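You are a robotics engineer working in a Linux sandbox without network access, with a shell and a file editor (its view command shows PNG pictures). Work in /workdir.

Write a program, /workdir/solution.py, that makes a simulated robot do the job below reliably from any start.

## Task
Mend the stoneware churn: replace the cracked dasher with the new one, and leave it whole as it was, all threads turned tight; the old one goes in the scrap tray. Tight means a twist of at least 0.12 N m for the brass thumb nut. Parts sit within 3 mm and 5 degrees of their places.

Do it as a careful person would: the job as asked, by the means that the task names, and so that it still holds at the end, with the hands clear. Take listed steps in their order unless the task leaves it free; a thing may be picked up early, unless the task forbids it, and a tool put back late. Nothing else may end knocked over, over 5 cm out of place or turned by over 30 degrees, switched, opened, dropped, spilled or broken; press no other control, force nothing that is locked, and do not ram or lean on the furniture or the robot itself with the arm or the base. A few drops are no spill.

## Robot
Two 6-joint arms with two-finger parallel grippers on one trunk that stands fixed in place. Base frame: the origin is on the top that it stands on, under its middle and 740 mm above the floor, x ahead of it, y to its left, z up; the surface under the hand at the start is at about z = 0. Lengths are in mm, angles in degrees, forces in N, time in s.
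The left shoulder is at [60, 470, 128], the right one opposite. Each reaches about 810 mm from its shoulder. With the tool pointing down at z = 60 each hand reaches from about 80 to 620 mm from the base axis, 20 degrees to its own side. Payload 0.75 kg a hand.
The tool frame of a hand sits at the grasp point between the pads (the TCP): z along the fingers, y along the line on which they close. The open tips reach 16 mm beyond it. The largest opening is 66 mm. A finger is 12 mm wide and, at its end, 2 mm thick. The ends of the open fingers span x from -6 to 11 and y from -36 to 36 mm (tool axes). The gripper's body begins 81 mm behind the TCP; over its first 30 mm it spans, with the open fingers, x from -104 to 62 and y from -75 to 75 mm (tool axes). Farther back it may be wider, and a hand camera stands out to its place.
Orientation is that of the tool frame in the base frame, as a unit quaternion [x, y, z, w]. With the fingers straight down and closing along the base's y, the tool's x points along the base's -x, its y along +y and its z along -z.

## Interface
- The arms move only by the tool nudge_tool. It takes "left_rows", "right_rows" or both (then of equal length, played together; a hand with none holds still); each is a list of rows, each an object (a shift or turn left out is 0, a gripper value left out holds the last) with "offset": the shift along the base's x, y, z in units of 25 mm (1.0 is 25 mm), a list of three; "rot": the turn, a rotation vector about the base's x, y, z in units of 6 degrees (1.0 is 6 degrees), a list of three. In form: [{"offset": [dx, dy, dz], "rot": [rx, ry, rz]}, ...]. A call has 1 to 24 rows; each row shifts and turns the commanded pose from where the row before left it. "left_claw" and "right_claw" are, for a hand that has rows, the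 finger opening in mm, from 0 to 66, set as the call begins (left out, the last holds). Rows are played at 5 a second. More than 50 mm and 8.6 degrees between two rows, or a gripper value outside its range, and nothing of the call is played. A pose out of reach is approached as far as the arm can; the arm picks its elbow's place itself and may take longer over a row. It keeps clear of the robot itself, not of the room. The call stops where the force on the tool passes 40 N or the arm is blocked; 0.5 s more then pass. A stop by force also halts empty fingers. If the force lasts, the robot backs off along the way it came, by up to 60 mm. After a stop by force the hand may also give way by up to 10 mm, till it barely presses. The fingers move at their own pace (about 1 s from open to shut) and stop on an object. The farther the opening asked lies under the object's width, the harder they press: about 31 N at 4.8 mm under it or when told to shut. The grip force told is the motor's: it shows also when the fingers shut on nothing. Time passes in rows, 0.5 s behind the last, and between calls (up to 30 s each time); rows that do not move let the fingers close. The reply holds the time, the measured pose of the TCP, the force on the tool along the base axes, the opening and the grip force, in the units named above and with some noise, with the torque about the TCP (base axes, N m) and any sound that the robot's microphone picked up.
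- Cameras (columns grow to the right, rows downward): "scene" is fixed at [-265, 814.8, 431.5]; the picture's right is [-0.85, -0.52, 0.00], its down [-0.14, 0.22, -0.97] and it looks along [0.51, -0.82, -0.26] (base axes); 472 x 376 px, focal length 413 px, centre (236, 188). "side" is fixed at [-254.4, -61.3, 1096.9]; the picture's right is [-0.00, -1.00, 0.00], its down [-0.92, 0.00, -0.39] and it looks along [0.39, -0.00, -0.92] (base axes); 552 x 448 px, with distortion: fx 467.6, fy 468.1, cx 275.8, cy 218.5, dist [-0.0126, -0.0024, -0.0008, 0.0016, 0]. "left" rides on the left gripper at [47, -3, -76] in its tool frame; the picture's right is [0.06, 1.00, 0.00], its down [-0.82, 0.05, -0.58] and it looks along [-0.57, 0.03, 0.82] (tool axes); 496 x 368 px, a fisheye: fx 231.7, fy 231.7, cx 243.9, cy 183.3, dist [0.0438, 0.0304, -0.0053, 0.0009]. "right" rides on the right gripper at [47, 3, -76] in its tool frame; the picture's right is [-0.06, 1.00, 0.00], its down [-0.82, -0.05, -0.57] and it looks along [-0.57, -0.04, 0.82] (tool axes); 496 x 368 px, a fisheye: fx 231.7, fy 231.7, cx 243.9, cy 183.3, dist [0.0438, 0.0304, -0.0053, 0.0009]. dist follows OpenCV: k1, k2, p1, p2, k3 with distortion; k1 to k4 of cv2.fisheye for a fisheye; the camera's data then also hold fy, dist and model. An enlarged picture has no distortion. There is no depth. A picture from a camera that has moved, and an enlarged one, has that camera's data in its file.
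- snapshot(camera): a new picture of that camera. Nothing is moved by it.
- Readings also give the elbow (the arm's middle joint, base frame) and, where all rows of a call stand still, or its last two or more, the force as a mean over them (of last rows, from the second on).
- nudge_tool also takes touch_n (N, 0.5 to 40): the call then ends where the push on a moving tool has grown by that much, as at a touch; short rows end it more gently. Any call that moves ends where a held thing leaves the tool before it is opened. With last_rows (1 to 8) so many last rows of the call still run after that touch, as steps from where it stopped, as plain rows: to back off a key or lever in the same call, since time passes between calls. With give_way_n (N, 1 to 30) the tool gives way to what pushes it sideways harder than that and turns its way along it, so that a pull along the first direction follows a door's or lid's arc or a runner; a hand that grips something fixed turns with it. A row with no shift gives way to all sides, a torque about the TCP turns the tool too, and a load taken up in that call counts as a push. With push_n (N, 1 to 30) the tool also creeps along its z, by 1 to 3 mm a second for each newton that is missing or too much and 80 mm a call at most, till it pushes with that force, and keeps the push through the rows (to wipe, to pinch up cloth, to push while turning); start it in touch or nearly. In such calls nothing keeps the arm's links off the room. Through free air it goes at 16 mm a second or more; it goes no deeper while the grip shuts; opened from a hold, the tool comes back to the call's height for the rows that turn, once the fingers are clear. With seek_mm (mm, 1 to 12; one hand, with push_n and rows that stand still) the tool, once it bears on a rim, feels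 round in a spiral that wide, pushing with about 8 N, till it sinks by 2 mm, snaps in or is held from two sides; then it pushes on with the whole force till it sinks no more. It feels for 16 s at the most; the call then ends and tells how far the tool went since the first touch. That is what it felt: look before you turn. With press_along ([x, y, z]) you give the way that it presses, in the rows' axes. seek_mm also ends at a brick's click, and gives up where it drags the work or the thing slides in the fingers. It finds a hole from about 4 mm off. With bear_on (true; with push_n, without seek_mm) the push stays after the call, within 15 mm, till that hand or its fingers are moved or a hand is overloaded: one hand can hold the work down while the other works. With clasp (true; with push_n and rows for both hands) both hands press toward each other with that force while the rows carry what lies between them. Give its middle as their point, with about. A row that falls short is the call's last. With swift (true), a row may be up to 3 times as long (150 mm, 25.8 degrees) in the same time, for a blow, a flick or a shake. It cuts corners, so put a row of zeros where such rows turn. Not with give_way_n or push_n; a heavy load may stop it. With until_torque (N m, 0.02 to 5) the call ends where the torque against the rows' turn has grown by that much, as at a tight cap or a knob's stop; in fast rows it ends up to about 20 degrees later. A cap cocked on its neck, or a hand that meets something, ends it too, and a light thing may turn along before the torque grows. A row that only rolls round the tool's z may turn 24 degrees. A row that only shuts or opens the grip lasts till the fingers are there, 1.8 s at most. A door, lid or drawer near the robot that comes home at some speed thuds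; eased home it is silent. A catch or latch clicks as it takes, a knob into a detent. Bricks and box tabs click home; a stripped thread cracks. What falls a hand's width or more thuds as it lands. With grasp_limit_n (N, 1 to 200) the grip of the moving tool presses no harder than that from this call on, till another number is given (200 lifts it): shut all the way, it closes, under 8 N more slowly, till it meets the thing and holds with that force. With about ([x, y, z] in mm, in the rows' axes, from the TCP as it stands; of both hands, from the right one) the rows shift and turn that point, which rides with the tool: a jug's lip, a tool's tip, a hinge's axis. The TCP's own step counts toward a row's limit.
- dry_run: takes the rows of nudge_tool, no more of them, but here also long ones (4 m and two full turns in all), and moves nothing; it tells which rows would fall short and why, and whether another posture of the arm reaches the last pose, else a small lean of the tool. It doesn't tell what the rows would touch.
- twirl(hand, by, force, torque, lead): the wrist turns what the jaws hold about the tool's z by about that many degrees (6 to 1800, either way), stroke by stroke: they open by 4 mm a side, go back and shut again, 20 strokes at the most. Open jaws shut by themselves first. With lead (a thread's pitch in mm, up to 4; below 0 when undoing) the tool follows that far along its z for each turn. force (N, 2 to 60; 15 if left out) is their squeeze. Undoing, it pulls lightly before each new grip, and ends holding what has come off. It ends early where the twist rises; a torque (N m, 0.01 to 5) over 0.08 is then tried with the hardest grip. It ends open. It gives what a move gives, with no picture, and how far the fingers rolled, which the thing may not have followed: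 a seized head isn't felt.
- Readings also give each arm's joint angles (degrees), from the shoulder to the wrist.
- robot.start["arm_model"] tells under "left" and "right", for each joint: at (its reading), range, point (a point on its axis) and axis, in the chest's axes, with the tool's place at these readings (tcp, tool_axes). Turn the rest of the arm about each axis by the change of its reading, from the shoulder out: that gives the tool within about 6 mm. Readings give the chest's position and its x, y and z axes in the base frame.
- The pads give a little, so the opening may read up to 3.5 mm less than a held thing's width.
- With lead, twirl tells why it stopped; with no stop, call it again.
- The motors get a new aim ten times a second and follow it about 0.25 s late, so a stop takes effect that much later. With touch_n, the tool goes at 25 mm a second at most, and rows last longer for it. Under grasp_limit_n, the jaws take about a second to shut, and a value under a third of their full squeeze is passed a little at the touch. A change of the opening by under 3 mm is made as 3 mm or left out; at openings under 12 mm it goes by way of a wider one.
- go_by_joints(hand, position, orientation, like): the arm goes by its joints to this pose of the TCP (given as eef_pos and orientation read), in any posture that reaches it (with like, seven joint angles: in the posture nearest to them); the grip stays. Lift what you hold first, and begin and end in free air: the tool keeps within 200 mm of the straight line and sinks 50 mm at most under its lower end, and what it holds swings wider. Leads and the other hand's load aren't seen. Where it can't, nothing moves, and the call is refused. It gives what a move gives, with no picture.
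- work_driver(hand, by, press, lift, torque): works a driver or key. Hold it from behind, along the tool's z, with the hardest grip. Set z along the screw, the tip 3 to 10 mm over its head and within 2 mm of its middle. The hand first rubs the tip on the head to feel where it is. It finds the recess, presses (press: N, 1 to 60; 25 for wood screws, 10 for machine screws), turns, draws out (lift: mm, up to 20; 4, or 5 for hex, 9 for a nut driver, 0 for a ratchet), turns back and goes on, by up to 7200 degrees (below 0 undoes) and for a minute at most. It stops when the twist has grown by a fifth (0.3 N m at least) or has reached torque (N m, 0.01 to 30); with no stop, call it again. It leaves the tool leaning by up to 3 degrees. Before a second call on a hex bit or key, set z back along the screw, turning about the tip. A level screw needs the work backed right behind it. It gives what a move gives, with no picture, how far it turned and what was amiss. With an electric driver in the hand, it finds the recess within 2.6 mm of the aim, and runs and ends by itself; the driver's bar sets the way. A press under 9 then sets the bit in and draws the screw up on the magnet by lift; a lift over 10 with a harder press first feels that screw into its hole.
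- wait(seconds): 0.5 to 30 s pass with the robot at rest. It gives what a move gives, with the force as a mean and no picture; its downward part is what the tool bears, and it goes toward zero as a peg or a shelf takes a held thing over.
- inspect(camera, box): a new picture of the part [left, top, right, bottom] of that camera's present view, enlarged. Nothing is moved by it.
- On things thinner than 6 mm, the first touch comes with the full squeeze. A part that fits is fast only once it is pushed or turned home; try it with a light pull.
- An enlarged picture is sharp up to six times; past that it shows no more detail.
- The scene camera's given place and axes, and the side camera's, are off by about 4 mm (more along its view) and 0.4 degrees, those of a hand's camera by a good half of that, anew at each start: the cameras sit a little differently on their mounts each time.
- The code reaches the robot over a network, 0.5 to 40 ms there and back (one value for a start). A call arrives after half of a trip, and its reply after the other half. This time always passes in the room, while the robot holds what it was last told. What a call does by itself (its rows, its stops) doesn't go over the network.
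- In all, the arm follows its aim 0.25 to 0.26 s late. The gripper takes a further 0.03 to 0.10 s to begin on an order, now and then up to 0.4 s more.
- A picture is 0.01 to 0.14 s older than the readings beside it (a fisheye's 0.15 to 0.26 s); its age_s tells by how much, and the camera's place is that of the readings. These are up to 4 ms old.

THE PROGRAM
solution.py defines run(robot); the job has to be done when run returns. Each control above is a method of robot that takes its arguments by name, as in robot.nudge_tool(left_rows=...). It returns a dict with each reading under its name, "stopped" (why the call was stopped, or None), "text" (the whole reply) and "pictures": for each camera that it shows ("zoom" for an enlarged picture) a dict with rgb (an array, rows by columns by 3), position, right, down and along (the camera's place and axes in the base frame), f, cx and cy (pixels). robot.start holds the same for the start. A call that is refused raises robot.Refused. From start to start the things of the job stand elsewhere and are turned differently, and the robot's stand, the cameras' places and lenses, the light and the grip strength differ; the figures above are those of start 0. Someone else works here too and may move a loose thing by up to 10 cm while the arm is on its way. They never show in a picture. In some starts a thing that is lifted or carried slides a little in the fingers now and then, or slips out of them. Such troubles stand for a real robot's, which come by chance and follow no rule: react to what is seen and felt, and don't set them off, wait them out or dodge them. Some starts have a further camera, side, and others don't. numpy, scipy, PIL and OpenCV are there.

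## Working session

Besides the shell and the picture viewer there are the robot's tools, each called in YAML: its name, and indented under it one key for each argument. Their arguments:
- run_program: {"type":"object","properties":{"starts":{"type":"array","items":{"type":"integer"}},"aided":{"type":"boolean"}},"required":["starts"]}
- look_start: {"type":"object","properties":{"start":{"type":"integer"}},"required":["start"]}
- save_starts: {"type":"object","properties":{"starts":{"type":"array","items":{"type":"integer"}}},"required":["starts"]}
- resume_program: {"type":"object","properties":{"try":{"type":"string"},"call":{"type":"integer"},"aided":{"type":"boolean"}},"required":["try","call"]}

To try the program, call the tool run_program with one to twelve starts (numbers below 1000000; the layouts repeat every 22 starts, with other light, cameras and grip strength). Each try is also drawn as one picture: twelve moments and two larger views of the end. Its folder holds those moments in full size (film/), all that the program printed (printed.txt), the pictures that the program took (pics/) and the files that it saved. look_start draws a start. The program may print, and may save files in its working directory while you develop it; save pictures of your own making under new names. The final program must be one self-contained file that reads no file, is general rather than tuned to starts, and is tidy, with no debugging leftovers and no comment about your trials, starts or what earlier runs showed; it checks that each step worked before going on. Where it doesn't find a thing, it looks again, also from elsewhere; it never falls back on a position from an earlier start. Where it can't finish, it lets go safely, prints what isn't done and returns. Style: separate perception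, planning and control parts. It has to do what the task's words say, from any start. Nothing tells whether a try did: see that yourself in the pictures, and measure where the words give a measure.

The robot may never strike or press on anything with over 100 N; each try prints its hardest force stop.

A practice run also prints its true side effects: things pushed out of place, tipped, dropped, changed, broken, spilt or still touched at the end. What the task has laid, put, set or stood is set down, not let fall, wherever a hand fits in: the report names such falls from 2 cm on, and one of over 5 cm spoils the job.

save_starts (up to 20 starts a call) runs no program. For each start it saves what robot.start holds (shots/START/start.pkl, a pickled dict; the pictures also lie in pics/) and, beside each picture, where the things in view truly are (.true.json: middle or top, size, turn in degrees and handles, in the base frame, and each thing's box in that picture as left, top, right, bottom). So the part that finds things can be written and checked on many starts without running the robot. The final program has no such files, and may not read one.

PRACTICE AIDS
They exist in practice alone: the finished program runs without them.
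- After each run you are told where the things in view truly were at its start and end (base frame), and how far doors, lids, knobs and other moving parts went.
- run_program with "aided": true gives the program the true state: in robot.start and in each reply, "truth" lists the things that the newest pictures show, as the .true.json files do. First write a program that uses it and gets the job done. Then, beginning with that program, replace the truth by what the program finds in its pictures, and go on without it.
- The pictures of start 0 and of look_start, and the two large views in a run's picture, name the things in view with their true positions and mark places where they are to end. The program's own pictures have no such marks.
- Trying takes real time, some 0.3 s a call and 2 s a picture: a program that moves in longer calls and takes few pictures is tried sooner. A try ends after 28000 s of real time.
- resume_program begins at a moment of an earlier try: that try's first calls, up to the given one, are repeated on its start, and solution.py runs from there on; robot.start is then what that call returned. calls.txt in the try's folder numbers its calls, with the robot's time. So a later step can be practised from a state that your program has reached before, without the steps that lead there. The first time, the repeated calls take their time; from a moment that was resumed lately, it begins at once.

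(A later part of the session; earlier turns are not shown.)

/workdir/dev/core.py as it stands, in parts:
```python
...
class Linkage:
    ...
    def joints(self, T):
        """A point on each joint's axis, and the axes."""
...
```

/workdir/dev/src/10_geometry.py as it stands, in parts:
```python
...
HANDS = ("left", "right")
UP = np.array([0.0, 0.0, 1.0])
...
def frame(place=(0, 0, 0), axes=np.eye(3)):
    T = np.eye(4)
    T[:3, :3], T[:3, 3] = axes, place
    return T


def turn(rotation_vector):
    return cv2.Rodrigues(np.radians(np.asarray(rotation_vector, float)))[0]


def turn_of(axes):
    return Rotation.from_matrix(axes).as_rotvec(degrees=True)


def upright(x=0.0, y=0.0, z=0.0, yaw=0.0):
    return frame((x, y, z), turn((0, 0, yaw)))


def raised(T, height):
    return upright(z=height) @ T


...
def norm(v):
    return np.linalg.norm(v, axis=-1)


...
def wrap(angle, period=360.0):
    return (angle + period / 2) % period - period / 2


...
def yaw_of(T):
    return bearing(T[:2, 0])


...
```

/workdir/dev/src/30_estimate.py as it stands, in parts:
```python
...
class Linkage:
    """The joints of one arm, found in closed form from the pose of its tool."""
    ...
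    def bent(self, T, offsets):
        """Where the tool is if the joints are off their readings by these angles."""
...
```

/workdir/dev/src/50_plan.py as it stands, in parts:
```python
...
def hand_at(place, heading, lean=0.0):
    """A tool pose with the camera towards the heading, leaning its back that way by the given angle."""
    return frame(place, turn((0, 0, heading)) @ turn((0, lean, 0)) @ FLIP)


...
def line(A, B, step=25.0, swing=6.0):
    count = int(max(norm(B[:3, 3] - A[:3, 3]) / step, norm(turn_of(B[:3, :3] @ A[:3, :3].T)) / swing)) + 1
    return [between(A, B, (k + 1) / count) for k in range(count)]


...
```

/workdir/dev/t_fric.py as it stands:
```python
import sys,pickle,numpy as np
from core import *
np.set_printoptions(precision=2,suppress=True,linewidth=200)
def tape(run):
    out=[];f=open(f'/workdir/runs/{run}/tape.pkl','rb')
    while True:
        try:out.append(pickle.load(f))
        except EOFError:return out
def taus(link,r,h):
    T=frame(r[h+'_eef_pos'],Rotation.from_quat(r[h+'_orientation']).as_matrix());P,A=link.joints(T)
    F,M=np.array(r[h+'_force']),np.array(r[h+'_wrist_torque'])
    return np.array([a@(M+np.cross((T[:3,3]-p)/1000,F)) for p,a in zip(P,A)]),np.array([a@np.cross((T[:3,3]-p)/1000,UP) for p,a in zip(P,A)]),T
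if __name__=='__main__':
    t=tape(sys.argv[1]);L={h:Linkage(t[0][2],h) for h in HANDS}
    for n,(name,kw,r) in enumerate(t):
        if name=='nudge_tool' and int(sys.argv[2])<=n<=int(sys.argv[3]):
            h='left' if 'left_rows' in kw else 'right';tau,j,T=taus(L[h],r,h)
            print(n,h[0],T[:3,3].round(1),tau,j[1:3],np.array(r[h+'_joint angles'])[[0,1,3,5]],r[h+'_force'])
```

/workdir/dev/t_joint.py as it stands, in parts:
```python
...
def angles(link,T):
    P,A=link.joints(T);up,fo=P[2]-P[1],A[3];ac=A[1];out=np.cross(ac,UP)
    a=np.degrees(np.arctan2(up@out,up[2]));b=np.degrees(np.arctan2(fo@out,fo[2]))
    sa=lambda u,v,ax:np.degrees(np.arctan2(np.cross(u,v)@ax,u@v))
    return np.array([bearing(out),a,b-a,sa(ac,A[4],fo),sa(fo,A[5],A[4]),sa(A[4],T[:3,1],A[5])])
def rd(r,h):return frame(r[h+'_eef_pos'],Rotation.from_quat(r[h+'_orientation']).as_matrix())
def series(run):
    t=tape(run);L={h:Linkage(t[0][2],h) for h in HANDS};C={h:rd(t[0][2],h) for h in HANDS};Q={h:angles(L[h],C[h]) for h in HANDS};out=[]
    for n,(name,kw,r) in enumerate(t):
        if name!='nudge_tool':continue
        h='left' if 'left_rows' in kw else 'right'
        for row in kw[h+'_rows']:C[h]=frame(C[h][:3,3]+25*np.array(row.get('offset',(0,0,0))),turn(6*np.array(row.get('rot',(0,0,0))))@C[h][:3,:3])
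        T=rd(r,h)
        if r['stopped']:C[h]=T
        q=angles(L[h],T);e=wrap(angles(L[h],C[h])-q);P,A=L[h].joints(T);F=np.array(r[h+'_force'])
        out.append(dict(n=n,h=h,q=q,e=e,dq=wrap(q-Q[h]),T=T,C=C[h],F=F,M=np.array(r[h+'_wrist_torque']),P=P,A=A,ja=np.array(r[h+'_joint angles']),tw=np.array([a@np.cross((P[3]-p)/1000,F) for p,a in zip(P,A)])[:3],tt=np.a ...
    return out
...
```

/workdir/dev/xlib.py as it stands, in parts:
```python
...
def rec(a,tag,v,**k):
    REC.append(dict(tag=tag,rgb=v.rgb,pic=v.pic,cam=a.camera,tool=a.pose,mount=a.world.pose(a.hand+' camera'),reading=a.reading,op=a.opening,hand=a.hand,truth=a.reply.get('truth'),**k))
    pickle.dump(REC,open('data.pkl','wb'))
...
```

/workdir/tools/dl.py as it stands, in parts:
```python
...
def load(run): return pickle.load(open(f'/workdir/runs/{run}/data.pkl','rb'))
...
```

```bash
cd /workdir/dev; cat > t_stiff.py <<'E'
import sys
from t_joint import *
for run in sys.argv[1:]:
    S=series(run)
    for h in HANDS:
        ss=[s for s in S if s['h']==h];pr=[(a,b) for a,b in zip(ss,ss[1:]) if np.abs(b['dq'][:3]).max()<3 and b['n']-a['n']<3 and abs(b['dq'][5])<5]
        if len(pr)<20:continue
        out=[]
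        for j in range(3):
            y=np.array([b['e'][j]-a['e'][j] for a,b in pr])
            for key in('tw','tt'):
                x=np.array([b[key][j]-a[key][j] for a,b in pr]);k=(y@x)/(y@y);out.append('%d%s Kp %.2f r %.2f'%(j,key,k,np.corrcoef(x,y)[0,1]))
        print(run,h,len(pr),' | '.join(out))
        # full regression of dF on de
        X=np.array([b['e']-a['e'] for a,b in pr]);Y=np.array([np.r_[b['tw']-a['tw'],[(b['M']-a['M'])@b['A'][k] for k in (3,4,5)]] for a,b in pr])
        c=np.linalg.lstsq(X,Y,rcond=None)[0];print(c.T[:5].round(2),(Y-X@c).std(0))
E
python t_stiff.py 016_start0 016_start4 017_start0
```

```text
016_start0 left 145 0tw Kp 0.28 r 0.13 | 0tt Kp 0.28 r 0.13 | 1tw Kp -1.91 r -0.36 | 1tt Kp -1.38 r -0.26 | 2tw Kp -2.83 r -0.48 | 2tt Kp -3.60 r -0.49
[[-0.52  0.04 -0.01 -0.57  0.09  0.23]
 [ 0.03 -1.95 -0.05  0.39  1.81  0.28]
 [ 0.44 -1.22 -2.88  0.67  0.1  -0.07]
 [ 0.   -0.04 -0.01 -0.08  0.05 -0.08]
 [-0.06 -0.01  0.12 -0.12 -0.32  0.02]] [0.25 1.04 0.91 0.08 0.17 0.04]
016_start4 right 94 0tw Kp -2.55 r -0.57 | 0tt Kp -2.51 r -0.57 | 1tw Kp -2.18 r -0.41 | 1tt Kp -1.61 r -0.19 | 2tw Kp -2.11 r -0.45 | 2tt Kp -3.52 r -0.42
[[-2.63  0.01  0.36 -0.82  0.27  0.21]
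 [ 1.46 -2.03  0.41 -0.05  2.08  0.37]
 [ 1.71 -0.97 -2.12 -1.29  0.05  0.04]
 [ 0.22 -0.09  0.04  0.14  0.01 -0.13]
 [-0.06  0.2   0.49  0.32  0.04  0.1 ]] [0.34 0.82 1.05 0.08 0.21 0.03]
017_start0 left 78 0tw Kp 0.05 r 0.02 | 0tt Kp 0.03 r 0.01 | 1tw Kp -4.15 r -0.79 | 1tt Kp -3.35 r -0.68 | 2tw Kp -3.92 r -0.73 | 2tt Kp -4.64 r -0.72
[[-0.56  0.01  0.06 -0.49  0.15  0.09]
 [ 0.66 -2.58  0.8   0.89  2.91  0.13]
 [-0.61 -1.11 -3.13  0.57  0.53 -0.04]
 [-0.24  0.02 -0.07 -0.14 -0.06 -0.06]
 [ 0.48  0.14  0.26  0.01 -0.21 -0.06]] [0.27 0.65 0.84 0.09 0.14 0.04]
```

```bash
cd /workdir/dev; cat > t_stiff2.py <<'E'
import sys
from t_joint import *
run,a,b=sys.argv[1],int(sys.argv[2]),int(sys.argv[3])
S=[s for s in series(run) if a<=s['n']<=b]
def loc(s):
    out=np.cross(s['A'][1],UP);R=np.array([out,s['A'][1],UP]);return np.r_[R@s['F'],R@s['M']]
W=np.array([loc(s) for s in S]);D=np.array([np.r_[np.array([np.cross(s['A'][1],UP),s['A'][1],UP])@(s['C']-s['T'])[:3,3]] for s in S]);E=np.array([s['e'] for s in S])
for s,w,d in list(zip(S,W,D))[:int(sys.argv[4])]:print(s['n'],'q',s['ja'][[1,3,5]],'e',s['e'][[1,2,4]],'F',w[[0,2]].round(1),'M%.2f'%w[4],'D',d.round(1))
X=np.c_[W,np.ones(len(W))]
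for j in range(5):
    c=np.linalg.lstsq(X,E[:,j],rcond=None)[0];print(j,c.round(3),'res %.2f of %.2f'%((E[:,j]-X@c).std(),E[:,j].std()))
E
python t_stiff2.py 017_start4 69 133 22
```

```text
69 q [24.2 58.  95. ] e [-0.87  0.83 -1.15] F [-5.  -1.6] M-0.18 D [ 0.3 -0.5  3.1]
72 q [24.3 62.8 90.6] e [-1.54  1.79 -1.8 ] F [6.5 4. ] M0.28 D [-1.3 -0.7  3.6]
73 q [24.3 67.2 87. ] e [-1.92  1.29 -1.64] F [11.1  3. ] M0.27 D [-0.5 -0.9  9.4]
74 q [24.2 69.2 84.6] e [-2.23  0.89 -1.18] F [12.7  2.9] M0.30 D [-0.7 -1.3 14.3]
75 q [24.2 69.3 84.4] e [-2.15  0.69 -0.92] F [3.6 0.5] M0.00 D [-0.9 -0.8 14.6]
76 q [23.7 70.  84.5] e [-1.97  0.47 -1.6 ] F [ -8.4 -10.7] M-0.30 D [ 2.5 -0.9 14.4]
77 q [23.7 69.9 84.5] e [-1.87  0.38 -1.46] F [-1.9 -3.7] M0.02 D [ 2.4 -0.8 14. ]
78 q [23.6 69.7 84.5] e [-1.55  0.17 -0.99] F [-2.3 -3.5] M-0.19 D [ 1.7  0.4 12.3]
80 q [23.6 69.8 84.2] e [-2.55  1.15 -1.55] F [15.   2.5] M0.33 D [-0.7  0.6 15.5]
81 q [22.7 70.9 83.5] e [-2.65  0.95 -1.47] F [16.3  2.2] M0.31 D [-0.5  0.5 17.3]
82 q [22.6 71.  83.4] e [-2.59  0.9  -1.33] F [15.5  0.4] M0.31 D [-0.7  0.5 17. ]
83 q [22.  71.7 83.5] e [-2.25  0.49 -1.84] F [-9.1 -9.4] M-0.21 D [ 2.8  0.2 16.6]
84 q [22.  71.2 83.5] e [-2.27  1.05 -1.89] F [-3.7 -5. ] M-0.18 D [ 0.8 -0.5 13.7]
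85 q [21.9 71.3 83.4] e [-1.86  0.43 -1.12] F [ 5.7 -0.4] M0.19 D [ 0.8 -0.4 13.5]
87 q [21.9 71.3 83.5] e [-1.81  0.79 -1.21] F [-0.3 -3.2] M-0.23 D [-0.2 -0.3 11. ]
88 q [21.9 71.3 83.7] e [-1.72  1.1  -1.41] F [ 0.6 -2. ] M-0.30 D [-0.6 -0.2  8.7]
89 q [21.9 71.3 83.6] e [-1.66  1.   -1.24] F [ 6.  -0.7] M0.12 D [-0.7 -0.4  8.7]
90 q [21.4 71.8 83.5] e [-1.57  0.96 -1.6 ] F [-11.3  -6.6] M-0.41 D [0.7 2.  8.2]
91 q [21.5 71.6 83.8] e [-1.52  0.98 -1.76] F [-7.1 -3.6] M-0.25 D [1.2 0.8 7.7]
92 q [21.4 71.8 83.7] e [-1.25  0.42 -1.21] F [-6.  -3.9] M-0.28 D [1.6 0.  8.4]
94 q [21.4 71.8 83.4] e [-1.15  0.76 -1.31] F [8.6 2.8] M0.29 D [ 0.8 -1.4  5.8]
95 q [21.4 72.2 83.3] e [-0.91  0.5  -1.14] F [7.  4.1] M0.30 D [ 1.4 -1.5  5.1]
0 [ 0.   -0.06 -0.03  0.28 -0.01 -1.09 -0.34] res 0.13 of 0.18
1 [-0.11  0.09  0.2   0.74  0.21  2.99 -1.13] res 0.27 of 0.64
2 [ 0.01 -0.06  0.02  0.15 -0.3  -5.83  0.87] res 0.35 of 0.39
3 [ 0.01 -0.01  0.05 -1.39 -0.27  4.2   0.69] res 0.25 of 0.36
4 [ 0.03  0.04  0.03 -0.74 -0.85  4.45 -1.52] res 0.32 of 0.41
```

```bash
cd /workdir; python - <<'E'
import pickle,cv2,numpy as np
f=open('/workdir/runs/017_start4/tape.pkl','rb');i=0;ims=[]
while True:
    try:n,kw,r=pickle.load(f)
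    except EOFError:break
    if 124<=i<=137 or i in (75,76,82,83):
        t={x['name']:x for x in r.get('truth',[])}
        print(i,n[:5],[k for k in r if 'sound' in k or 'heard' in k],r.get('right_grip_force'),r.get('right_wrist_torque'),[(t[k]['centre'],t[k]['yaw'],t[k]['tilt']) for k in('brass thumb nut','stoneware churn') if k in t])
    if i in(79,86,129,137):ims.append(cv2.imdecode(r['pictures']['right']['rgb'],1)[:,:,::-1])
    i+=1
cv2.imwrite('view/a.png',np.vstack([np.hstack(ims[:2]),np.hstack(ims[2:])]))
E
ls runs/017_start4/film
```

```text
75 nudge [] 27.9 [-0.03, -0.1, -0.01] [([189.0, -11.0, 148.0], -119.0, 0), ([189.0, -11.0, 77.0], -119.0, 0)]
76 nudge [] 28.2 [0.32, 0.05, -0.05] [([188.0, -14.0, 149.0], 179.0, 0), ([188.0, -14.0, 77.0], -116.0, 0)]
82 nudge [] 27.8 [-0.33, -0.02, -0.01] [([188.0, -14.0, 149.0], 179.0, 0), ([188.0, -14.0, 77.0], -116.0, 0)]
83 nudge [] 28.0 [0.21, -0.01, 0.01] [([186.0, -18.0, 150.0], 119.0, 0), ([186.0, -17.0, 77.0], -86.0, 0)]
124 nudge [] 0.1 [0.26, -0.13, -0.03] [([188.0, -19.0, 154.0], 179.0, 0), ([188.0, -19.0, 77.0], -87.0, 0)]
125 nudge [] 27.9 [0.1, 0.08, 0.03] [([188.0, -19.0, 154.0], 178.0, 0), ([188.0, -19.0, 77.0], -87.0, 0)]
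126 nudge [] 28.2 [0.33, 0.0, 0.01] [([187.0, -20.0, 159.0], 117.0, 1), ([188.0, -19.0, 77.0], -87.0, 0)]
127 nudge [] 0.1 [0.14, -0.15, 0.01] [([188.0, -19.0, 154.0], 119.0, 0), ([188.0, -19.0, 77.0], -87.0, 0)]
128 nudge [] 0.0 [0.23, -0.07, 0.0] [([188.0, -19.0, 154.0], 119.0, 0), ([188.0, -19.0, 77.0], -87.0, 0)]
129 snaps [] None None [([188.0, -19.0, 154.0], 119.0, 0), ([188.0, -19.0, 77.0], -87.0, 0)]
130 nudge [] 0.0 [-0.34, 0.03, 0.0] [([188.0, -19.0, 154.0], 119.0, 0), ([188.0, -19.0, 77.0], -87.0, 0)]
131 nudge [] 0.1 [-0.26, 0.11, -0.04] [([188.0, -19.0, 154.0], 119.0, 0), ([188.0, -19.0, 77.0], -87.0, 0)]
132 nudge [] 0.2 [0.0, 0.07, -0.04] [([188.0, -19.0, 154.0], 119.0, 0), ([188.0, -19.0, 77.0], -87.0, 0)]
133 nudge [] 27.8 [-0.32, 0.14, -0.03] [([188.0, -19.0, 154.0], 119.0, 0), ([188.0, -19.0, 77.0], -87.0, 0)]
134 nudge [] 20.6 [0.01, -0.05, 0.03] [([196.0, -17.0, 154.0], 79.0, 0), ([196.0, -17.0, 77.0], -85.0, 0)]
135 nudge [] 0.0 [-0.3, 0.15, -0.02] [([196.0, -17.0, 154.0], 136.0, 0), ([196.0, -17.0, 77.0], -85.0, 0)]
136 nudge [] 0.8 [0.44, -0.17, 0.2] [([196.0, -23.0, 157.0], 137.0, 3), ([196.0, -20.0, 79.0], -85.0, 2)]
137 snaps [] None None [([196.0, -23.0, 157.0], 138.0, 3), ([196.0, -20.0, 79.0], -85.0, 2)]
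00_0s.png
01_18s.png
02_29s.png
03_50s.png
04_68s.png
05_86s.png
06_97s.png
07_115s.png
08_138s.png
09_165s.png
10_185s.png
11_213s.png
```

View /workdir/view/a.png

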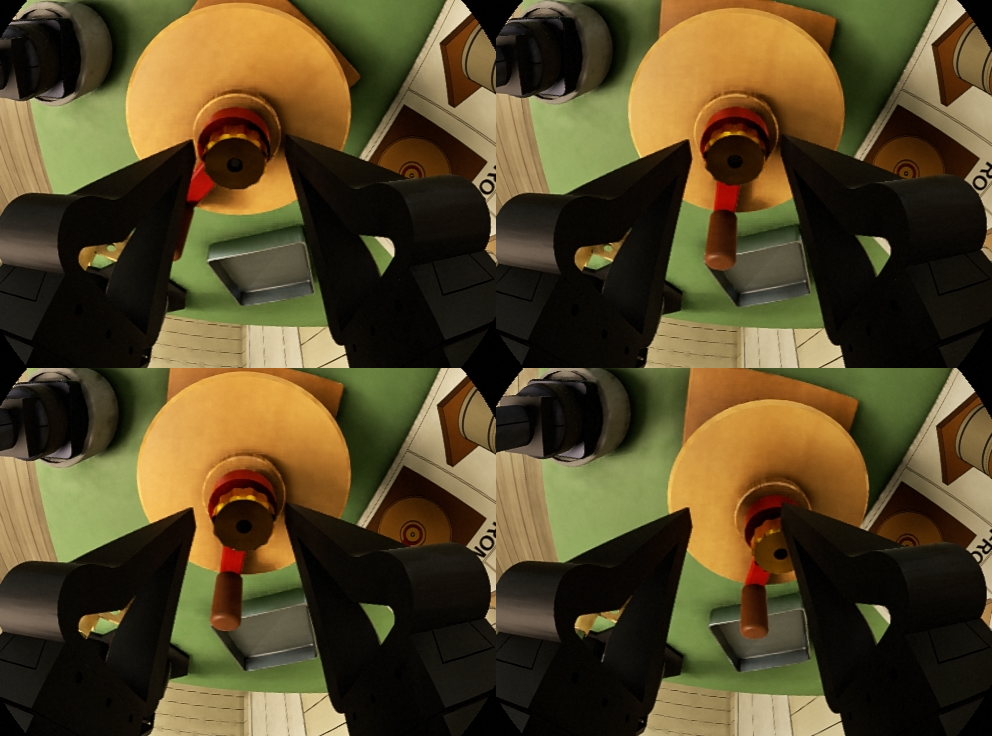

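```bash
cd /workdir/dev; cat > x5.py <<'E'
import pickle
def run(robot):
    link=Linkage(robot.start,'right');rec=[]
    C=hand_at((540,-470,215),180)
    def note(tag,r):
        rec.append((tag,C.copy(),{k:v for k,v in r.items() if k not in('pictures','text')}));pickle.dump(rec,open('rec.pkl','wb'))
    note('go',robot.go_by_joints(hand='right',position=C[:3,3].tolist(),orientation=Rotation.from_matrix(C[:3,:3]).as_quat().tolist()))
    def to(tag,D,n=1,**k):
        nonlocal C
        rows=[{'offset':((D[:3,3]-C[:3,3])/25/n).tolist(),'rot':(turn_of(D[:3,:3]@C[:3,:3].T)/6/n).tolist()}]*n
        C=D;note(tag,robot.nudge_tool(right_rows=rows,**k))
    def roll(tag,a,n):
        nonlocal C
        rows=[{'rot':(C[:3,2]*a/n/6).tolist()}]*n
        C=C@upright(yaw=a);note(tag,robot.nudge_tool(right_rows=rows))
    def joint(j,a):
        o=np.zeros(6);o[j]=a;to('j%d'%j,link.bent(C,o))
    roll('roll',-150,7)
    to('down',raised(C,-25));to('down',raised(C,-17));to('down',raised(C,-6))
    note('wait',robot.wait(seconds=3))
    for k in range(2):
        for i in range(3):roll('roll',100*(-1)**k,5)
    roll('roll',300,14);roll('roll',-300,14)
    roll('roll',150,7)
    for j,s in((1,0.45),(2,0.35),(4,0.3),(0,0.15)):
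        for sign,n in((1,6),(-1,8),(1,4)):
            for i in range(n):joint(j,sign*s)
E
python - <<'E'
parts=[open('/workdir/dev/src/'+f).read() for f in('10_geometry.py','20_shapes.py','30_estimate.py')]+[open('/workdir/dev/src/50_plan.py').read().split('class Planner')[0],open('/workdir/dev/x5.py').read()]
open('/workdir/solution.py','w').write('\n\n'.join(parts))
E
```

```text
(no output)
```

run_program:
  starts: [4]
  aided: true

```text
start 4: the program ran to its end; ended at 79 s after 87 calls; force stops 0; side effects: none; picture: runs/018_start4/film.png
truly, at the start (base frame, mm): stoneware churn middle [189.0, -11.0, 77.0], turned -119.0 degrees; new dasher middle [13.0, -255.0, 56.0], turned -14.0 degrees; wooden churn lid middle [189.0, -11.0, 114.0], turned -119.0 degrees; red churn crank middle [176.0, -34.0, 149.0], turned -119.0 degrees; brass thumb nut middle [189.0, -11.0, 148.0], turned -119.0 degrees; crock scrap top [295.0, -293.0, 4.0], turned -59.0 degrees; scrap tray middle [295.0, -293.0, 18.0], turned -59.0 degrees
truly, at the end (base frame, mm): stoneware churn middle [189.0, -11.0, 77.0], turned -119.0 degrees; new dasher middle [13.0, -255.0, 56.0], turned -14.0 degrees; wooden churn lid middle [189.0, -11.0, 114.0], turned -119.0 degrees; red churn crank middle [176.0, -34.0, 149.0], turned -119.0 degrees; brass thumb nut middle [189.0, -11.0, 148.0], turned -119.0 degrees; crock scrap top [295.0, -293.0, 4.0], turned -59.0 degrees; scrap tray middle [295.0, -293.0, 18.0], turned -59.0 degrees
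```

```bash
cd /workdir/dev; cat > t_x5.py <<'E'
import sys,pickle
from t_joint import *
rec=pickle.load(open(sys.argv[1]+'/rec.pkl','rb'));link=Linkage(tape('017_start4')[0][2],'right')
for tag,C,r in rec:
    T=rd(r,'right');ja=np.array(r['right_joint angles'])[[0,1,3,4,5,6]];c=angles(link,C);q=angles(link,T);P,A=link.joints(T);F=np.array(r['right_force']);M=np.array(r['right_wrist_torque'])
    if tag=='go':off=ja-q*[1,1,1,1,1,1];print(ja,q)
    e=wrap(c-q)
    print(tag,'q',ja[:5],'e',e[:5].round(1),'F',F.round(0),'M',M[:2].round(1),'P',(T[:3,3]-[540,-470,165]).round(1))
E
python t_x5.py ../runs/018_start4 | sed 's/ \+/ /g; s/\[ /[/g; s/ \]/]/g; s/\. / /g; s/\.\]/]/g'
```

```text
[0.2 25.4 57.7 0 97.9 0.1] [0.12 36.66 46.46 0 97.91 0.12]
go q [0.2 25.4 57.7 0 97.9] e [-0.1 0.1 -1.1 -0 0] F [-14 0 -4] M [0 0.3] P [-3.1 1.2 44.6]
roll q [0.1 25.9 57.1 0.1 97.8] e [-0.1 -0.4 -0.6 -0.1 0.1] F [-5 0 -0] M [0 -0.1] P [-0.6 1.1 43.9]
down q [0.1 26 61.9 0 93.6] e [-0.1 -1.1 0.5 -0 -0.8] F [7 -0 4] M [0.1 0.2] P [0 0.9 18]
down q [0.1 26.1 65 0 90.4] e [-0.1 -1.3 0.8 0.1 -1] F [7 0 4] M [0.1 0.3] P [0.2 0.5 0.9]
down q [0.1 26.1 66.2 0 89] e [-0 -1.3 0.7 -0 -0.8] F [6 0 4] M [0.1 0.3] P [0.6 0.5 -5.5]
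wait q [0.1 26.1 66.4 -0.1 88.9] e [-0 -1.2 0.4 -0 -0.6] F [5 0 3] M [0.1 0.2] P [0.1 0.5 -6.3]
roll q [0.1 26.1 66.8 -0.1 88.6] e [-0.1 -1.3 0.1 0.1 -0.3] F [-2 0 -0] M [-0 0] P [0 0.5 -8.3]
roll q [0 26.1 66.8 0 88.6] e [-0 -1.2 -0.1 -0 -0.1] F [5 -0 3] M [0 0.2] P [0 0.4 -8.4]
roll q [0 26.1 67.1 0 88.3] e [-0 -1.2 -0.3 -0 0] F [2 0 1] M [-0 0] P [-0.5 0.4 -10.1]
roll q [0 26.1 66.9 0 88.6] e [0 -1.2 -0.1 0 -0.2] F [-1 -0 -0] M [0.1 0] P [-0.3 -0.2 -8.8]
roll q [0 26.1 66.9 0 88.5] e [0 -1.2 -0.1 -0.1 -0.1] F [-0 -0 0] M [0 0.1] P [-0.1 0 -8.8]
roll q [0 26.1 66.9 -0.1 88.4] e [0 -1.3 -0.1 -0 -0.1] F [8 0 3] M [-0 0.3] P [0.2 -0.1 -9.1]
roll q [0 26.1 67.1 0.1 88.4] e [0 -1.3 -0.2 -0.2 -0.1] F [-7 0 -3] M [-0 -0.3] P [-0.4 0.2 -9.8]
roll q [0 26.1 67 0.1 88.3] e [0 -1.2 -0.3 -0.1 0.1] F [6 -0 2] M [0 0.3] P [0 0.1 -9.6]
roll q [0 26.1 66.9 0 88.5] e [0 -1.2 -0.3 0 0] F [3 0 1] M [-0 0.2] P [-0.1 -0.3 -9.1]
j1 q [0 26.1 67 0 88.3] e [0 -0.7 -0.3 0 0.1] F [2 0 2] M [-0.1 0.2] P [0 -0.2 -9.6]
j1 q [0 26.1 67 0 88.3] e [0 -0.3 -0.3 0 0.1] F [-4 -0 2] M [0.1 0.1] P [0 -0.3 -9.6]
j1 q [0 26.3 67.1 0 88.4] e [0 -0 -0.4 0 0] F [-4 -0 2] M [0 -0.2] P [-0.5 -0.3 -11.5]
j1 q [0 26.7 67.1 0 88.4] e [0 -0.1 -0.3 0 -0] F [-1 -1 2] M [0 0.1] P [-0.1 -0.1 -15.1]
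j1 q [0 27.2 67.1 0 88.4] e [0 -0 -0.4 0 -0] F [-2 0 2] M [0 0.1] P [-0.2 -0.2 -18.9]
j1 q [0 27.6 67.1 0 88.4] e [0 -0.1 -0.3 0 -0] F [-2 0 2] M [-0 0] P [0.1 -0.2 -22.7]
j1 q [0 27.7 67.1 0 88.4] e [-0 -0.5 -0.4 0 -0] F [-12 -0 -3] M [0 -0.3] P [-0.3 0.1 -23.4]
j1 q [0.1 27.7 66.8 -0.1 88.7] e [-0 -0.9 -0.2 0.1 -0.2] F [-10 0 -3] M [0.1 -0] P [0 -0.1 -21.8]
j1 q [0.1 27.7 66.8 -0.1 88.7] e [-0 -1.4 -0.1 0.1 -0.2] F [-2 -1 -2] M [-0.1 -0] P [0.1 0 -21.6]
j1 q [0.1 27.6 66.3 -0.1 89.1] e [-0.1 -1.8 0.4 0.1 -0.6] F [-8 -0 -5] M [-0 -0.3] P [0.6 0.3 -18.9]
j1 q [0.1 27.6 66.4 0 88.9] e [-0.1 -2.3 0.3 -0 -0.4] F [14 0 3] M [0.1 0.3] P [1.1 0.7 -19.8]
j1 q [0.1 27.6 66.4 0 88.9] e [-0.1 -2.7 0.1 -0 -0.2] F [4 -0 -3] M [0 -0.2] P [1 0.7 -19.6]
j1 q [0.1 27.4 66.4 0 88.8] e [-0.1 -2.9 0.3 -0 -0.3] F [13 -0 0] M [0.1 0] P [1.2 0.5 -17.3]
j1 q [0.1 27 66.4 0 88.8] e [-0.1 -3 0.3 0 -0.3] F [11 -0 -1] M [0 -0] P [1.2 0.5 -13.7]
j1 q [0.1 26.8 66.7 0 88.7] e [-0.1 -2.4 0.1 0 -0.3] F [16 0 4] M [0 0.3] P [0.3 0.5 -13.8]
j1 q [0.1 26.8 66.9 0 88.4] e [-0.1 -2 -0.1 0 -0] F [13 0 3] M [-0 0.3] P [0.7 0.5 -14.8]
j1 q [0 26.8 66.9 0 88.4] e [-0 -1.5 -0.1 0 -0] F [4 0 0] M [-0 -0] P [0.6 0.4 -14.8]
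j1 q [0 26.8 66.9 0 88.6] e [-0.1 -1 -0.1 0 -0.2] F [-11 1 -5] M [-0.1 -0.3] P [0.2 0.6 -14.6]
j2 q [0 26.8 67.1 0 88.5] e [-0.1 -1 -0.1 0 -0.1] F [-5 1 -2] M [0 -0.2] P [-0.8 0.5 -16.2]
j2 q [0 26.8 67.2 0 88.6] e [-0.1 -1.1 0.3 0 -0.2] F [6 0 2] M [0.1 0.2] P [-1.2 0.5 -16.8]
j2 q [0.1 26.8 67.7 0 88.6] e [-0.1 -1 0.1 0 -0.1] F [6 -1 4] M [0.1 0.2] P [-2.9 0.5 -19.1]
j2 q [0.1 26.8 68.1 0 88.5] e [-0.1 -1.2 0.2 0 -0.2] F [6 0 3] M [0.1 0.1] P [-4.1 0.4 -21.3]
j2 q [0.1 26.8 68.4 0 88.5] e [-0.1 -1.1 0.2 0 -0.1] F [0 -0 0] M [0 -0.2] P [-5.3 0.6 -22.8]
j2 q [0.1 26.8 68.9 0 88.5] e [-0 -1.1 0 0 -0.1] F [5 0 3] M [0.1 0.2] P [-7.3 0.3 -25.1]
j2 q [0.1 26.8 68.7 0 88.6] e [-0 -1.1 -0.1 0 -0.2] F [-12 0 -4] M [0.1 -0.3] P [-7 0.4 -24.3]
j2 q [0 26.8 68.6 -0.1 88.4] e [-0.1 -1.1 -0.4 0.1 0] F [2 -0 1] M [-0 0.3] P [-6 0 -23.8]
j2 q [0 26.8 68.5 -0.1 88.4] e [-0.1 -1 -0.8 0.1 0.2] F [-9 1 -4] M [-0 0] P [-5.4 0.3 -23.3]
j2 q [0 26.8 68 -0.1 88.4] e [-0 -1 -0.6 0.1 0.1] F [-12 0 -4] M [-0 -0.3] P [-3.7 0 -20.4]
j2 q [0 26.8 67.9 -0.1 88.4] e [-0 -1 -0.9 0.1 0.1] F [-10 1 -3] M [-0 0] P [-3.3 -0.2 -20]
j2 q [0 26.8 67.3 -0.1 88.5] e [-0 -1 -0.6 0.1 0] F [-9 2 -3] M [-0 -0.1] P [-1.3 -0.2 -17.2]
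j2 q [0 26.8 67 -0.1 88.5] e [-0 -1.1 -0.6 0.1 -0] F [-10 0 -4] M [-0.1 -0.2] P [0.2 -0.2 -15.4]
j2 q [0 26.8 66.5 -0.1 88.5] e [-0 -1.1 -0.5 0.1 -0.1] F [-11 0 -4] M [-0 -0.1] P [1.6 -0.3 -13.2]
j2 q [0 26.8 66.9 -0.1 88.2] e [-0 -1.1 -0.5 0.1 0.3] F [6 0 3] M [-0.1 0.2] P [1.5 -0.1 -15.2]
j2 q [0 26.8 67.1 0 88.2] e [-0 -1.1 -0.4 0 0.3] F [6 0 3] M [-0.1 0] P [0.6 0.1 -16.5]
j2 q [0 26.8 67.2 0 88.5] e [-0 -1.1 -0 0 -0.2] F [-9 0 -3] M [0.1 -0.3] P [-0.9 0.2 -16.6]
j2 q [0 26.8 67.2 0 88.6] e [-0 -1.1 0.3 0 -0.2] F [6 -1 3] M [0.1 0.2] P [-1.2 0.2 -17.1]
j4 q [0 26.8 67.3 0 88.7] e [-0 -1 0.1 0 0] F [3 0 2] M [0.1 -0.3] P [-2 0.2 -17]
j4 q [0 26.8 67.3 0 88.7] e [-0 -1.1 0.1 0 0.3] F [6 0 2] M [0.1 -0.2] P [-2.3 0.2 -17.5]
j4 q [0 26.9 67.6 0 88.7] e [-0 -1.2 -0 0 0.5] F [6 -1 2] M [0 -0.3] P [-3.1 0 -19.1]
j4 q [0 26.8 67.8 0 89.1] e [-0 -1.1 -0.4 0 0.5] F [0 -1 -1] M [0 -0.3] P [-5.6 0.2 -20.1]
j4 q [0 26.8 67.8 0 89.8] e [-0 -1.1 -0.3 0 0.1] F [-9 -1 -4] M [0.1 -0.3] P [-7.9 0.2 -19.8]
j4 q [0.1 26.9 67.8 0 89.9] e [-0.1 -1.1 -0.4 0 0.4] F [0 0 -1] M [0.1 -0.3] P [-8.1 0.6 -19.7]
j4 q [0.1 26.8 67.8 0 90] e [-0.1 -1.1 -0.3 0 -0.1] F [-7 -1 -3] M [0.1 -0.2] P [-8.3 0.7 -19.6]
j4 q [0.1 26.9 67.7 0 89.9] e [-0.1 -1.1 -0.2 0 -0.4] F [-0 -1 1] M [-0 0.3] P [-7.8 0.4 -19.1]
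j4 q [0.1 26.8 67.3 0 89.9] e [-0.1 -1 0 0 -0.5] F [-2 -0 0] M [-0.1 0.2] P [-6.5 0.6 -17.3]
j4 q [0.1 26.9 67.3 0 89.4] e [-0 -1 0 0 -0.3] F [1 -0 2] M [-0 0.3] P [-4.8 0.3 -17.6]
j4 q [0.1 26.9 67.3 0 89.1] e [-0.1 -1.1 0.2 0 -0.4] F [3 0 3] M [-0.1 0.3] P [-3.6 0.5 -17.7]
j4 q [0.1 26.9 67.4 0 88.9] e [-0 -1.1 0 0 -0.4] F [1 1 2] M [-0.1 0.3] P [-3.1 0.4 -17.9]
j4 q [0.1 26.9 67.4 0 88.5] e [-0 -1.1 0.1 0 -0.4] F [4 1 3] M [-0.1 0.3] P [-1.8 0.4 -17.9]
j4 q [0.1 26.9 67.5 0 88.1] e [-0.1 -1.1 -0.1 -0 -0.1] F [8 1 5] M [-0 0.3] P [-0.4 0.7 -18.5]
j4 q [0.1 26.9 67.7 0 87.9] e [-0.1 -1.2 -0.1 0 0.2] F [2 0 1] M [-0.1 -0.1] P [-0.4 0.6 -19.7]
j4 q [0.1 26.9 67.7 0 88.5] e [-0.1 -1.1 -0.3 0 -0] F [-6 0 -3] M [0.1 -0.3] P [-2.8 0.5 -19.5]
j4 q [0.1 26.9 67.7 0 88.5] e [-0.1 -1.1 -0.3 0 0.3] F [3 0 2] M [0 0.1] P [-2.8 0.5 -19.4]
j4 q [0.1 26.9 67.7 0 89] e [-0.1 -1.2 -0.1 0 -0.1] F [-8 0 -3] M [0.1 -0.3] P [-4.3 0.5 -19.3]
j0 q [0.1 26.9 67.6 0 89] e [0.1 -1.2 -0.1 0 -0.1] F [-4 -0 -2] M [0 -0.2] P [-4.3 0.5 -19.2]
j0 q [0.1 26.9 67.6 0 89] e [0.2 -1.2 -0.1 0 -0.1] F [-2 -1 -1] M [0.1 -0.2] P [-4.3 0.5 -19.2]
j0 q [0.2 26.9 67.6 0 89] e [0.2 -1.2 -0.1 -0 -0.1] F [-4 -1 -1] M [0 -0.2] P [-4.3 1.8 -19.4]
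j0 q [0.3 26.9 67.6 0 89.1] e [0.3 -1.1 -0.2 -0 -0] F [-7 -0 -2] M [-0.1 -0.3] P [-4.7 2.4 -19.3]
j0 q [0.5 26.9 67.6 0 89.2] e [0.3 -1.1 -0.2 -0 -0.2] F [-11 0 -4] M [-0.1 -0.3] P [-5.1 4.1 -19.1]
j0 q [0.6 26.9 67.6 0 89.3] e [0.3 -1.1 -0.1 -0 -0.2] F [-6 -0 -1] M [-0.1 -0.1] P [-5 5 -18.9]
j0 q [0.6 26.9 67.6 0 89.3] e [0.2 -1.1 -0.1 -0 -0.3] F [-5 -1 -1] M [-0.1 -0.1] P [-5 5 -18.8]
j0 q [0.6 26.9 67.5 0 89.3] e [0 -1.1 -0.1 -0 -0.3] F [-3 1 -2] M [-0.1 -0] P [-4.9 5 -18.8]
j0 q [0.5 26.9 67.5 0 89.3] e [-0.1 -1.1 -0.2 -0 -0.1] F [-2 1 -1] M [-0 -0] P [-4.8 4.3 -18.9]
j0 q [0.5 26.9 67.5 -0.1 89.3] e [-0.2 -1 -0.2 0.1 -0.1] F [-4 1 -0] M [0.1 0.1] P [-4.9 3.8 -18.6]
j0 q [0.3 26.9 67.5 -0.1 89.3] e [-0.2 -1.1 -0.2 0.1 -0.1] F [3 1 1] M [0 0.2] P [-4.8 2.5 -18.7]
j0 q [0.3 26.9 67.5 -0.1 89.3] e [-0.3 -1.1 -0.1 0.1 -0.2] F [7 0 4] M [0.1 0.3] P [-4.9 2 -19]
j0 q [0.1 26.9 67.6 -0.1 89.3] e [-0.3 -1.1 -0.1 0.1 -0.2] F [1 0 1] M [0.1 0.1] P [-5 0.5 -19]
j0 q [0 26.9 67.6 -0.2 89.3] e [-0.3 -1.1 -0.2 0.2 -0.2] F [-0 1 0] M [0.1 -0] P [-5 -0.9 -19.2]
j0 q [0 26.9 67.6 -0.2 89.3] e [-0.1 -1.1 -0.2 0.2 -0.2] F [7 -0 3] M [0.1 0.3] P [-5 -0.9 -19.3]
j0 q [0 26.9 67.6 0.1 89.2] e [0 -1.1 -0.2 -0.1 -0] F [8 -0 4] M [-0.1 0.3] P [-4.7 0.1 -19.2]
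j0 q [0 26.9 67.6 0 89.2] e [0.2 -1.1 -0.3 -0 -0] F [1 -1 0] M [0.1 -0] P [-4.8 -0.1 -19.3]
j0 q [0.2 26.9 67.6 0 89.2] e [0.1 -1 -0.3 -0 0] F [1 -0 0] M [0.1 -0] P [-5 1.6 -19.3]
```

```bash
cd /workdir/dev; python - <<'E'
s=open('t_joint.py').read()
s=s.replace("Q={h:angles(L[h],C[h]) for h in HANDS};out=[]","""Q={h:angles(L[h],C[h]) for h in HANDS};out=[]
    for h in HANDS:
        q=Q[h];B=L[h].bent(C[h],[0,180-q[1]-q[2]-q[4],0,0,0,0]);C[h]=hand_at(B[:3,3],yaw_of(B))""")
open('t_joint.py','w').write(s)
E
cat > t_edge.py <<'E'
import sys
from t_joint import *
im=np.full((900,1200,3),255,np.uint8)
for k,run in enumerate(sys.argv[1:]):
    S=series(run)
    for s in S:
        if s['F'][2]>9:continue
        for j,y0 in((1,100),(2,600)):
            r=norm((s['P'][3]-s['P'][j])[:2]);d=s['dq'][j];x=int((r-100)*1.2+600*(k//2)+(200 if j==2 else 0)*0);y=int(y0-s['e'][j]*100)
            col=(0,0,255) if d>0.3 else (255,0,0) if d<-0.3 else (170,170,170)
            cv2.drawMarker(im,(x,y),col,cv2.MARKER_CROSS if s['h']=='left' else cv2.MARKER_SQUARE,6)
for y0 in(100,600):
    for e in range(-3,2):cv2.line(im,(0,y0-e*100),(1200,y0-e*100),(200,200,200) if e else (0,0,0))
for o in(0,600):
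    for r in range(100,600,100):cv2.line(im,(o+int((r-100)*1.2),0),(o+int((r-100)*1.2),900),(200,200,200));cv2.putText(im,str(r),(o+int((r-100)*1.2),450),0,.5,(0,0,0))
cv2.imwrite('../view/a.png',im)
E
python t_edge.py 016_start0 017_start0 016_start4 017_start4
```

```text
(no output)
```

View /workdir/view/a.png

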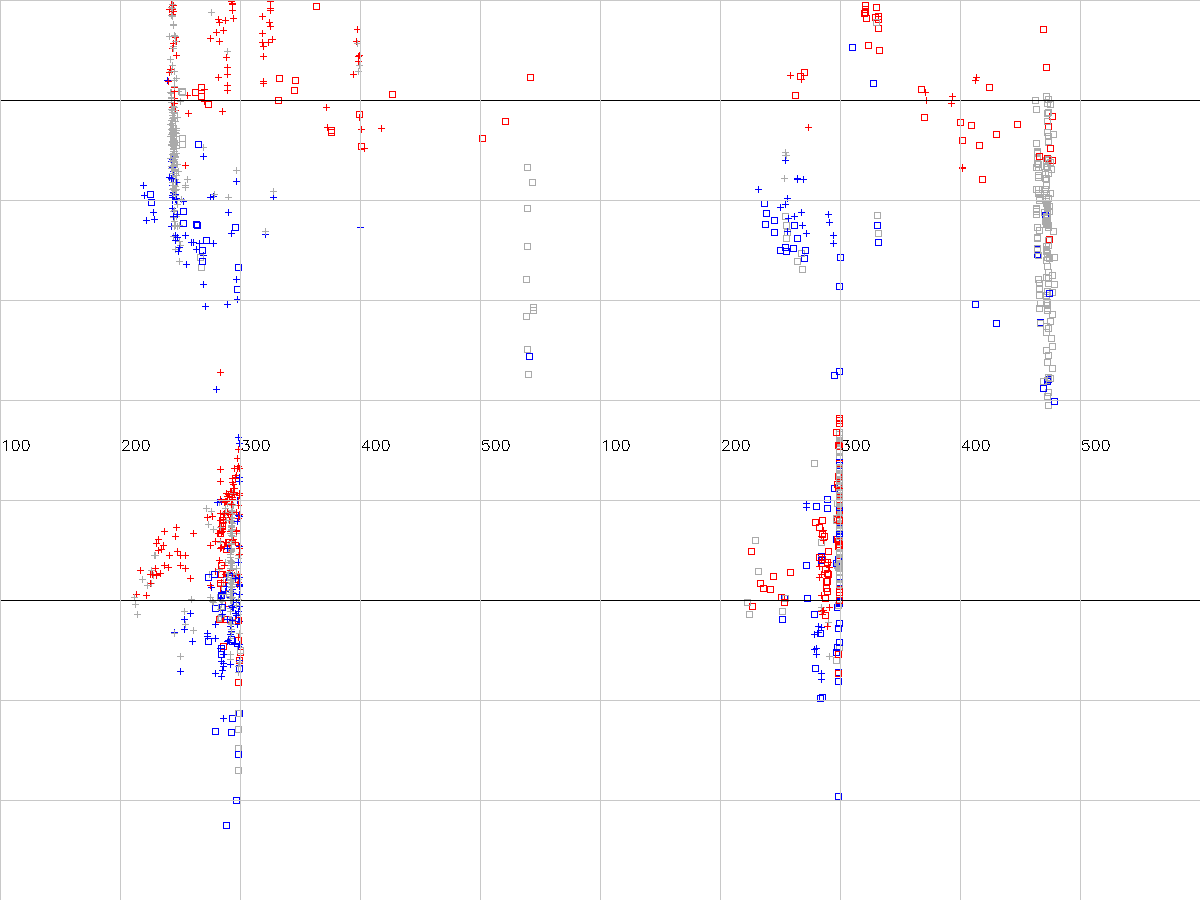

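```bash
cd /workdir/dev; cat > t_off.py <<'E'
import sys
from t_joint import *
from scipy.optimize import least_squares
for run in sys.argv[1:]:
    t=tape(run)
    for h in HANDS:
        link=Linkage(t[0][2],h);T0=rd(t[0][2],h);P=np.zeros(3);R=np.eye(3);D=[]
        for n,(name,kw,r) in enumerate(t):
            if name!='nudge_tool' or h+'_rows' not in kw:continue
            if r['stopped']:break
            for row in kw[h+'_rows']:P=P+25*np.array(row.get('offset',(0,0,0)));R=turn(6*np.array(row.get('rot',(0,0,0))))@R
            D.append((P,R,angles(link,rd(r,h))))
        if len(D)<8:continue
        def E(x):return np.array([wrap(angles(link,frame(T0[:3,3]+x[:3]+P,R@turn(x[3:])@T0[:3,:3]))-q) for P,R,q in D])
        f=least_squares(lambda x:(E(x)[:,[0,2,3,4,5]]+[0,.25,0,0,0]).ravel(),np.zeros(6),diff_step=None,x_scale=[5,5,5,1,1,1])
        e=E(f.x);print(run,h,len(D),'off',f.x,'tilt0',turn_of(hand_at((0,0,0),yaw_of(T0))[:3,:3]@T0[:3,:3].T),'mean',e.mean(0),'std',e.std(0),'first',e[0])
E
python t_off.py 016_start0 017_start0 016_start4 017_start4
```

```text
016_start0 left 215 off [-1.56  0.22  7.96 -0.25 -0.57 -0.11] tilt0 [-0.11 -0.57  0.  ] mean [ 0.02 -0.38 -0.27 -0.03 -0.07  0.  ] std [0.24 0.65 0.53 0.23 0.44 0.35] first [-0.02 -1.12 -1.93 -0.21  1.11 -0.03]
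016_start0 right 32 off [-0.48 -0.3   2.45 -0.05 -0.81 -0.1 ] tilt0 [-0.11 -0.34  0.  ] mean [-0.05 -1.32 -0.29 -0.03 -0.06  0.  ] std [0.31 1.   0.57 0.13 0.39 0.22] first [ 0.13  0.02 -0.65 -0.06 -0.41 -0.32]
017_start0 left 149 off [-0.88  0.05  5.51 -0.26 -0.61 -0.09] tilt0 [-0.11 -0.57  0.  ] mean [ 0.05 -0.39 -0.26  0.01 -0.07  0.  ] std [0.21 0.56 0.57 0.19 0.44 0.31] first [ 0.01 -0.72 -1.9  -0.12  1.21  0.01]
017_start0 right 15 off [-0.34  0.31  2.79 -0.06 -0.4  -0.08] tilt0 [-0.11 -0.34  0.  ] mean [-0.01 -0.48 -0.27 -0.03 -0.03  0.  ] std [0.41 0.69 0.4  0.12 0.3  0.2 ] first [ 0.26  0.25 -0.96 -0.08  0.08 -0.11]
016_start4 left 13 off [ 1.47 -0.06  1.13 -0.02 -0.26  0.05] tilt0 [-0.11 -0.23  0.  ] mean [ 0.04 -0.4  -0.27  0.02 -0.01 -0.  ] std [0.26 0.52 0.46 0.13 0.27 0.17] first [-0.23  0.62 -1.15 -0.13 -0.07 -0.25]
016_start4 right 155 off [-0.2   0.34  4.99  0.43 -0.5  -0.15] tilt0 [ 0.34 -0.23 -0.  ] mean [-0.03 -0.82 -0.3   0.01 -0.1  -0.  ] std [0.21 0.85 0.56 0.2  0.47 0.31] first [ 0.15  0.47 -1.23  0.09  0.17 -0.08]
017_start4 left 21 off [-0.71 -0.72  2.27 -0.17 -0.61 -0.26] tilt0 [-0.11 -0.23  0.  ] mean [-0.19 -0.81 -0.23 -0.14  0.05  0.  ] std [0.24 0.58 0.42 0.14 0.33 0.24] first [-0.3   0.07 -0.86 -0.29 -0.17 -0.06]
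017_start4 right 81 off [-0.57 -0.45  4.    0.46 -0.76 -0.2 ] tilt0 [ 0.34 -0.23 -0.  ] mean [-0.   -0.95 -0.32  0.03 -0.06  0.  ] std [0.25 0.64 0.44 0.12 0.35 0.35] first [-0.03  0.16 -0.73  0.12 -0.29 -0.21]
```

```bash
cd /workdir/dev; python - <<'E'
s=open('t_joint.py').read()
s=s.replace("q=Q[h];B=L[h].bent(C[h],[0,180-q[1]-q[2]-q[4],0,0,0,0]);C[h]=hand_at(B[:3,3],yaw_of(B))","C[h]=hand_at(C[h][:3,3]+(-.5,0,4.5),yaw_of(C[h]))")
open('t_joint.py','w').write(s)
s=open('t_edge.py').read()
s=s.replace("r=norm((s['P'][3]-s['P'][j])[:2]);","r=norm((s['P'][3]-s['P'][1])[:2]);")
open('t_edge.py','w').write(s)
E
python t_edge.py 016_start0 017_start0 016_start4 017_start4
```

```text
(no output)
```

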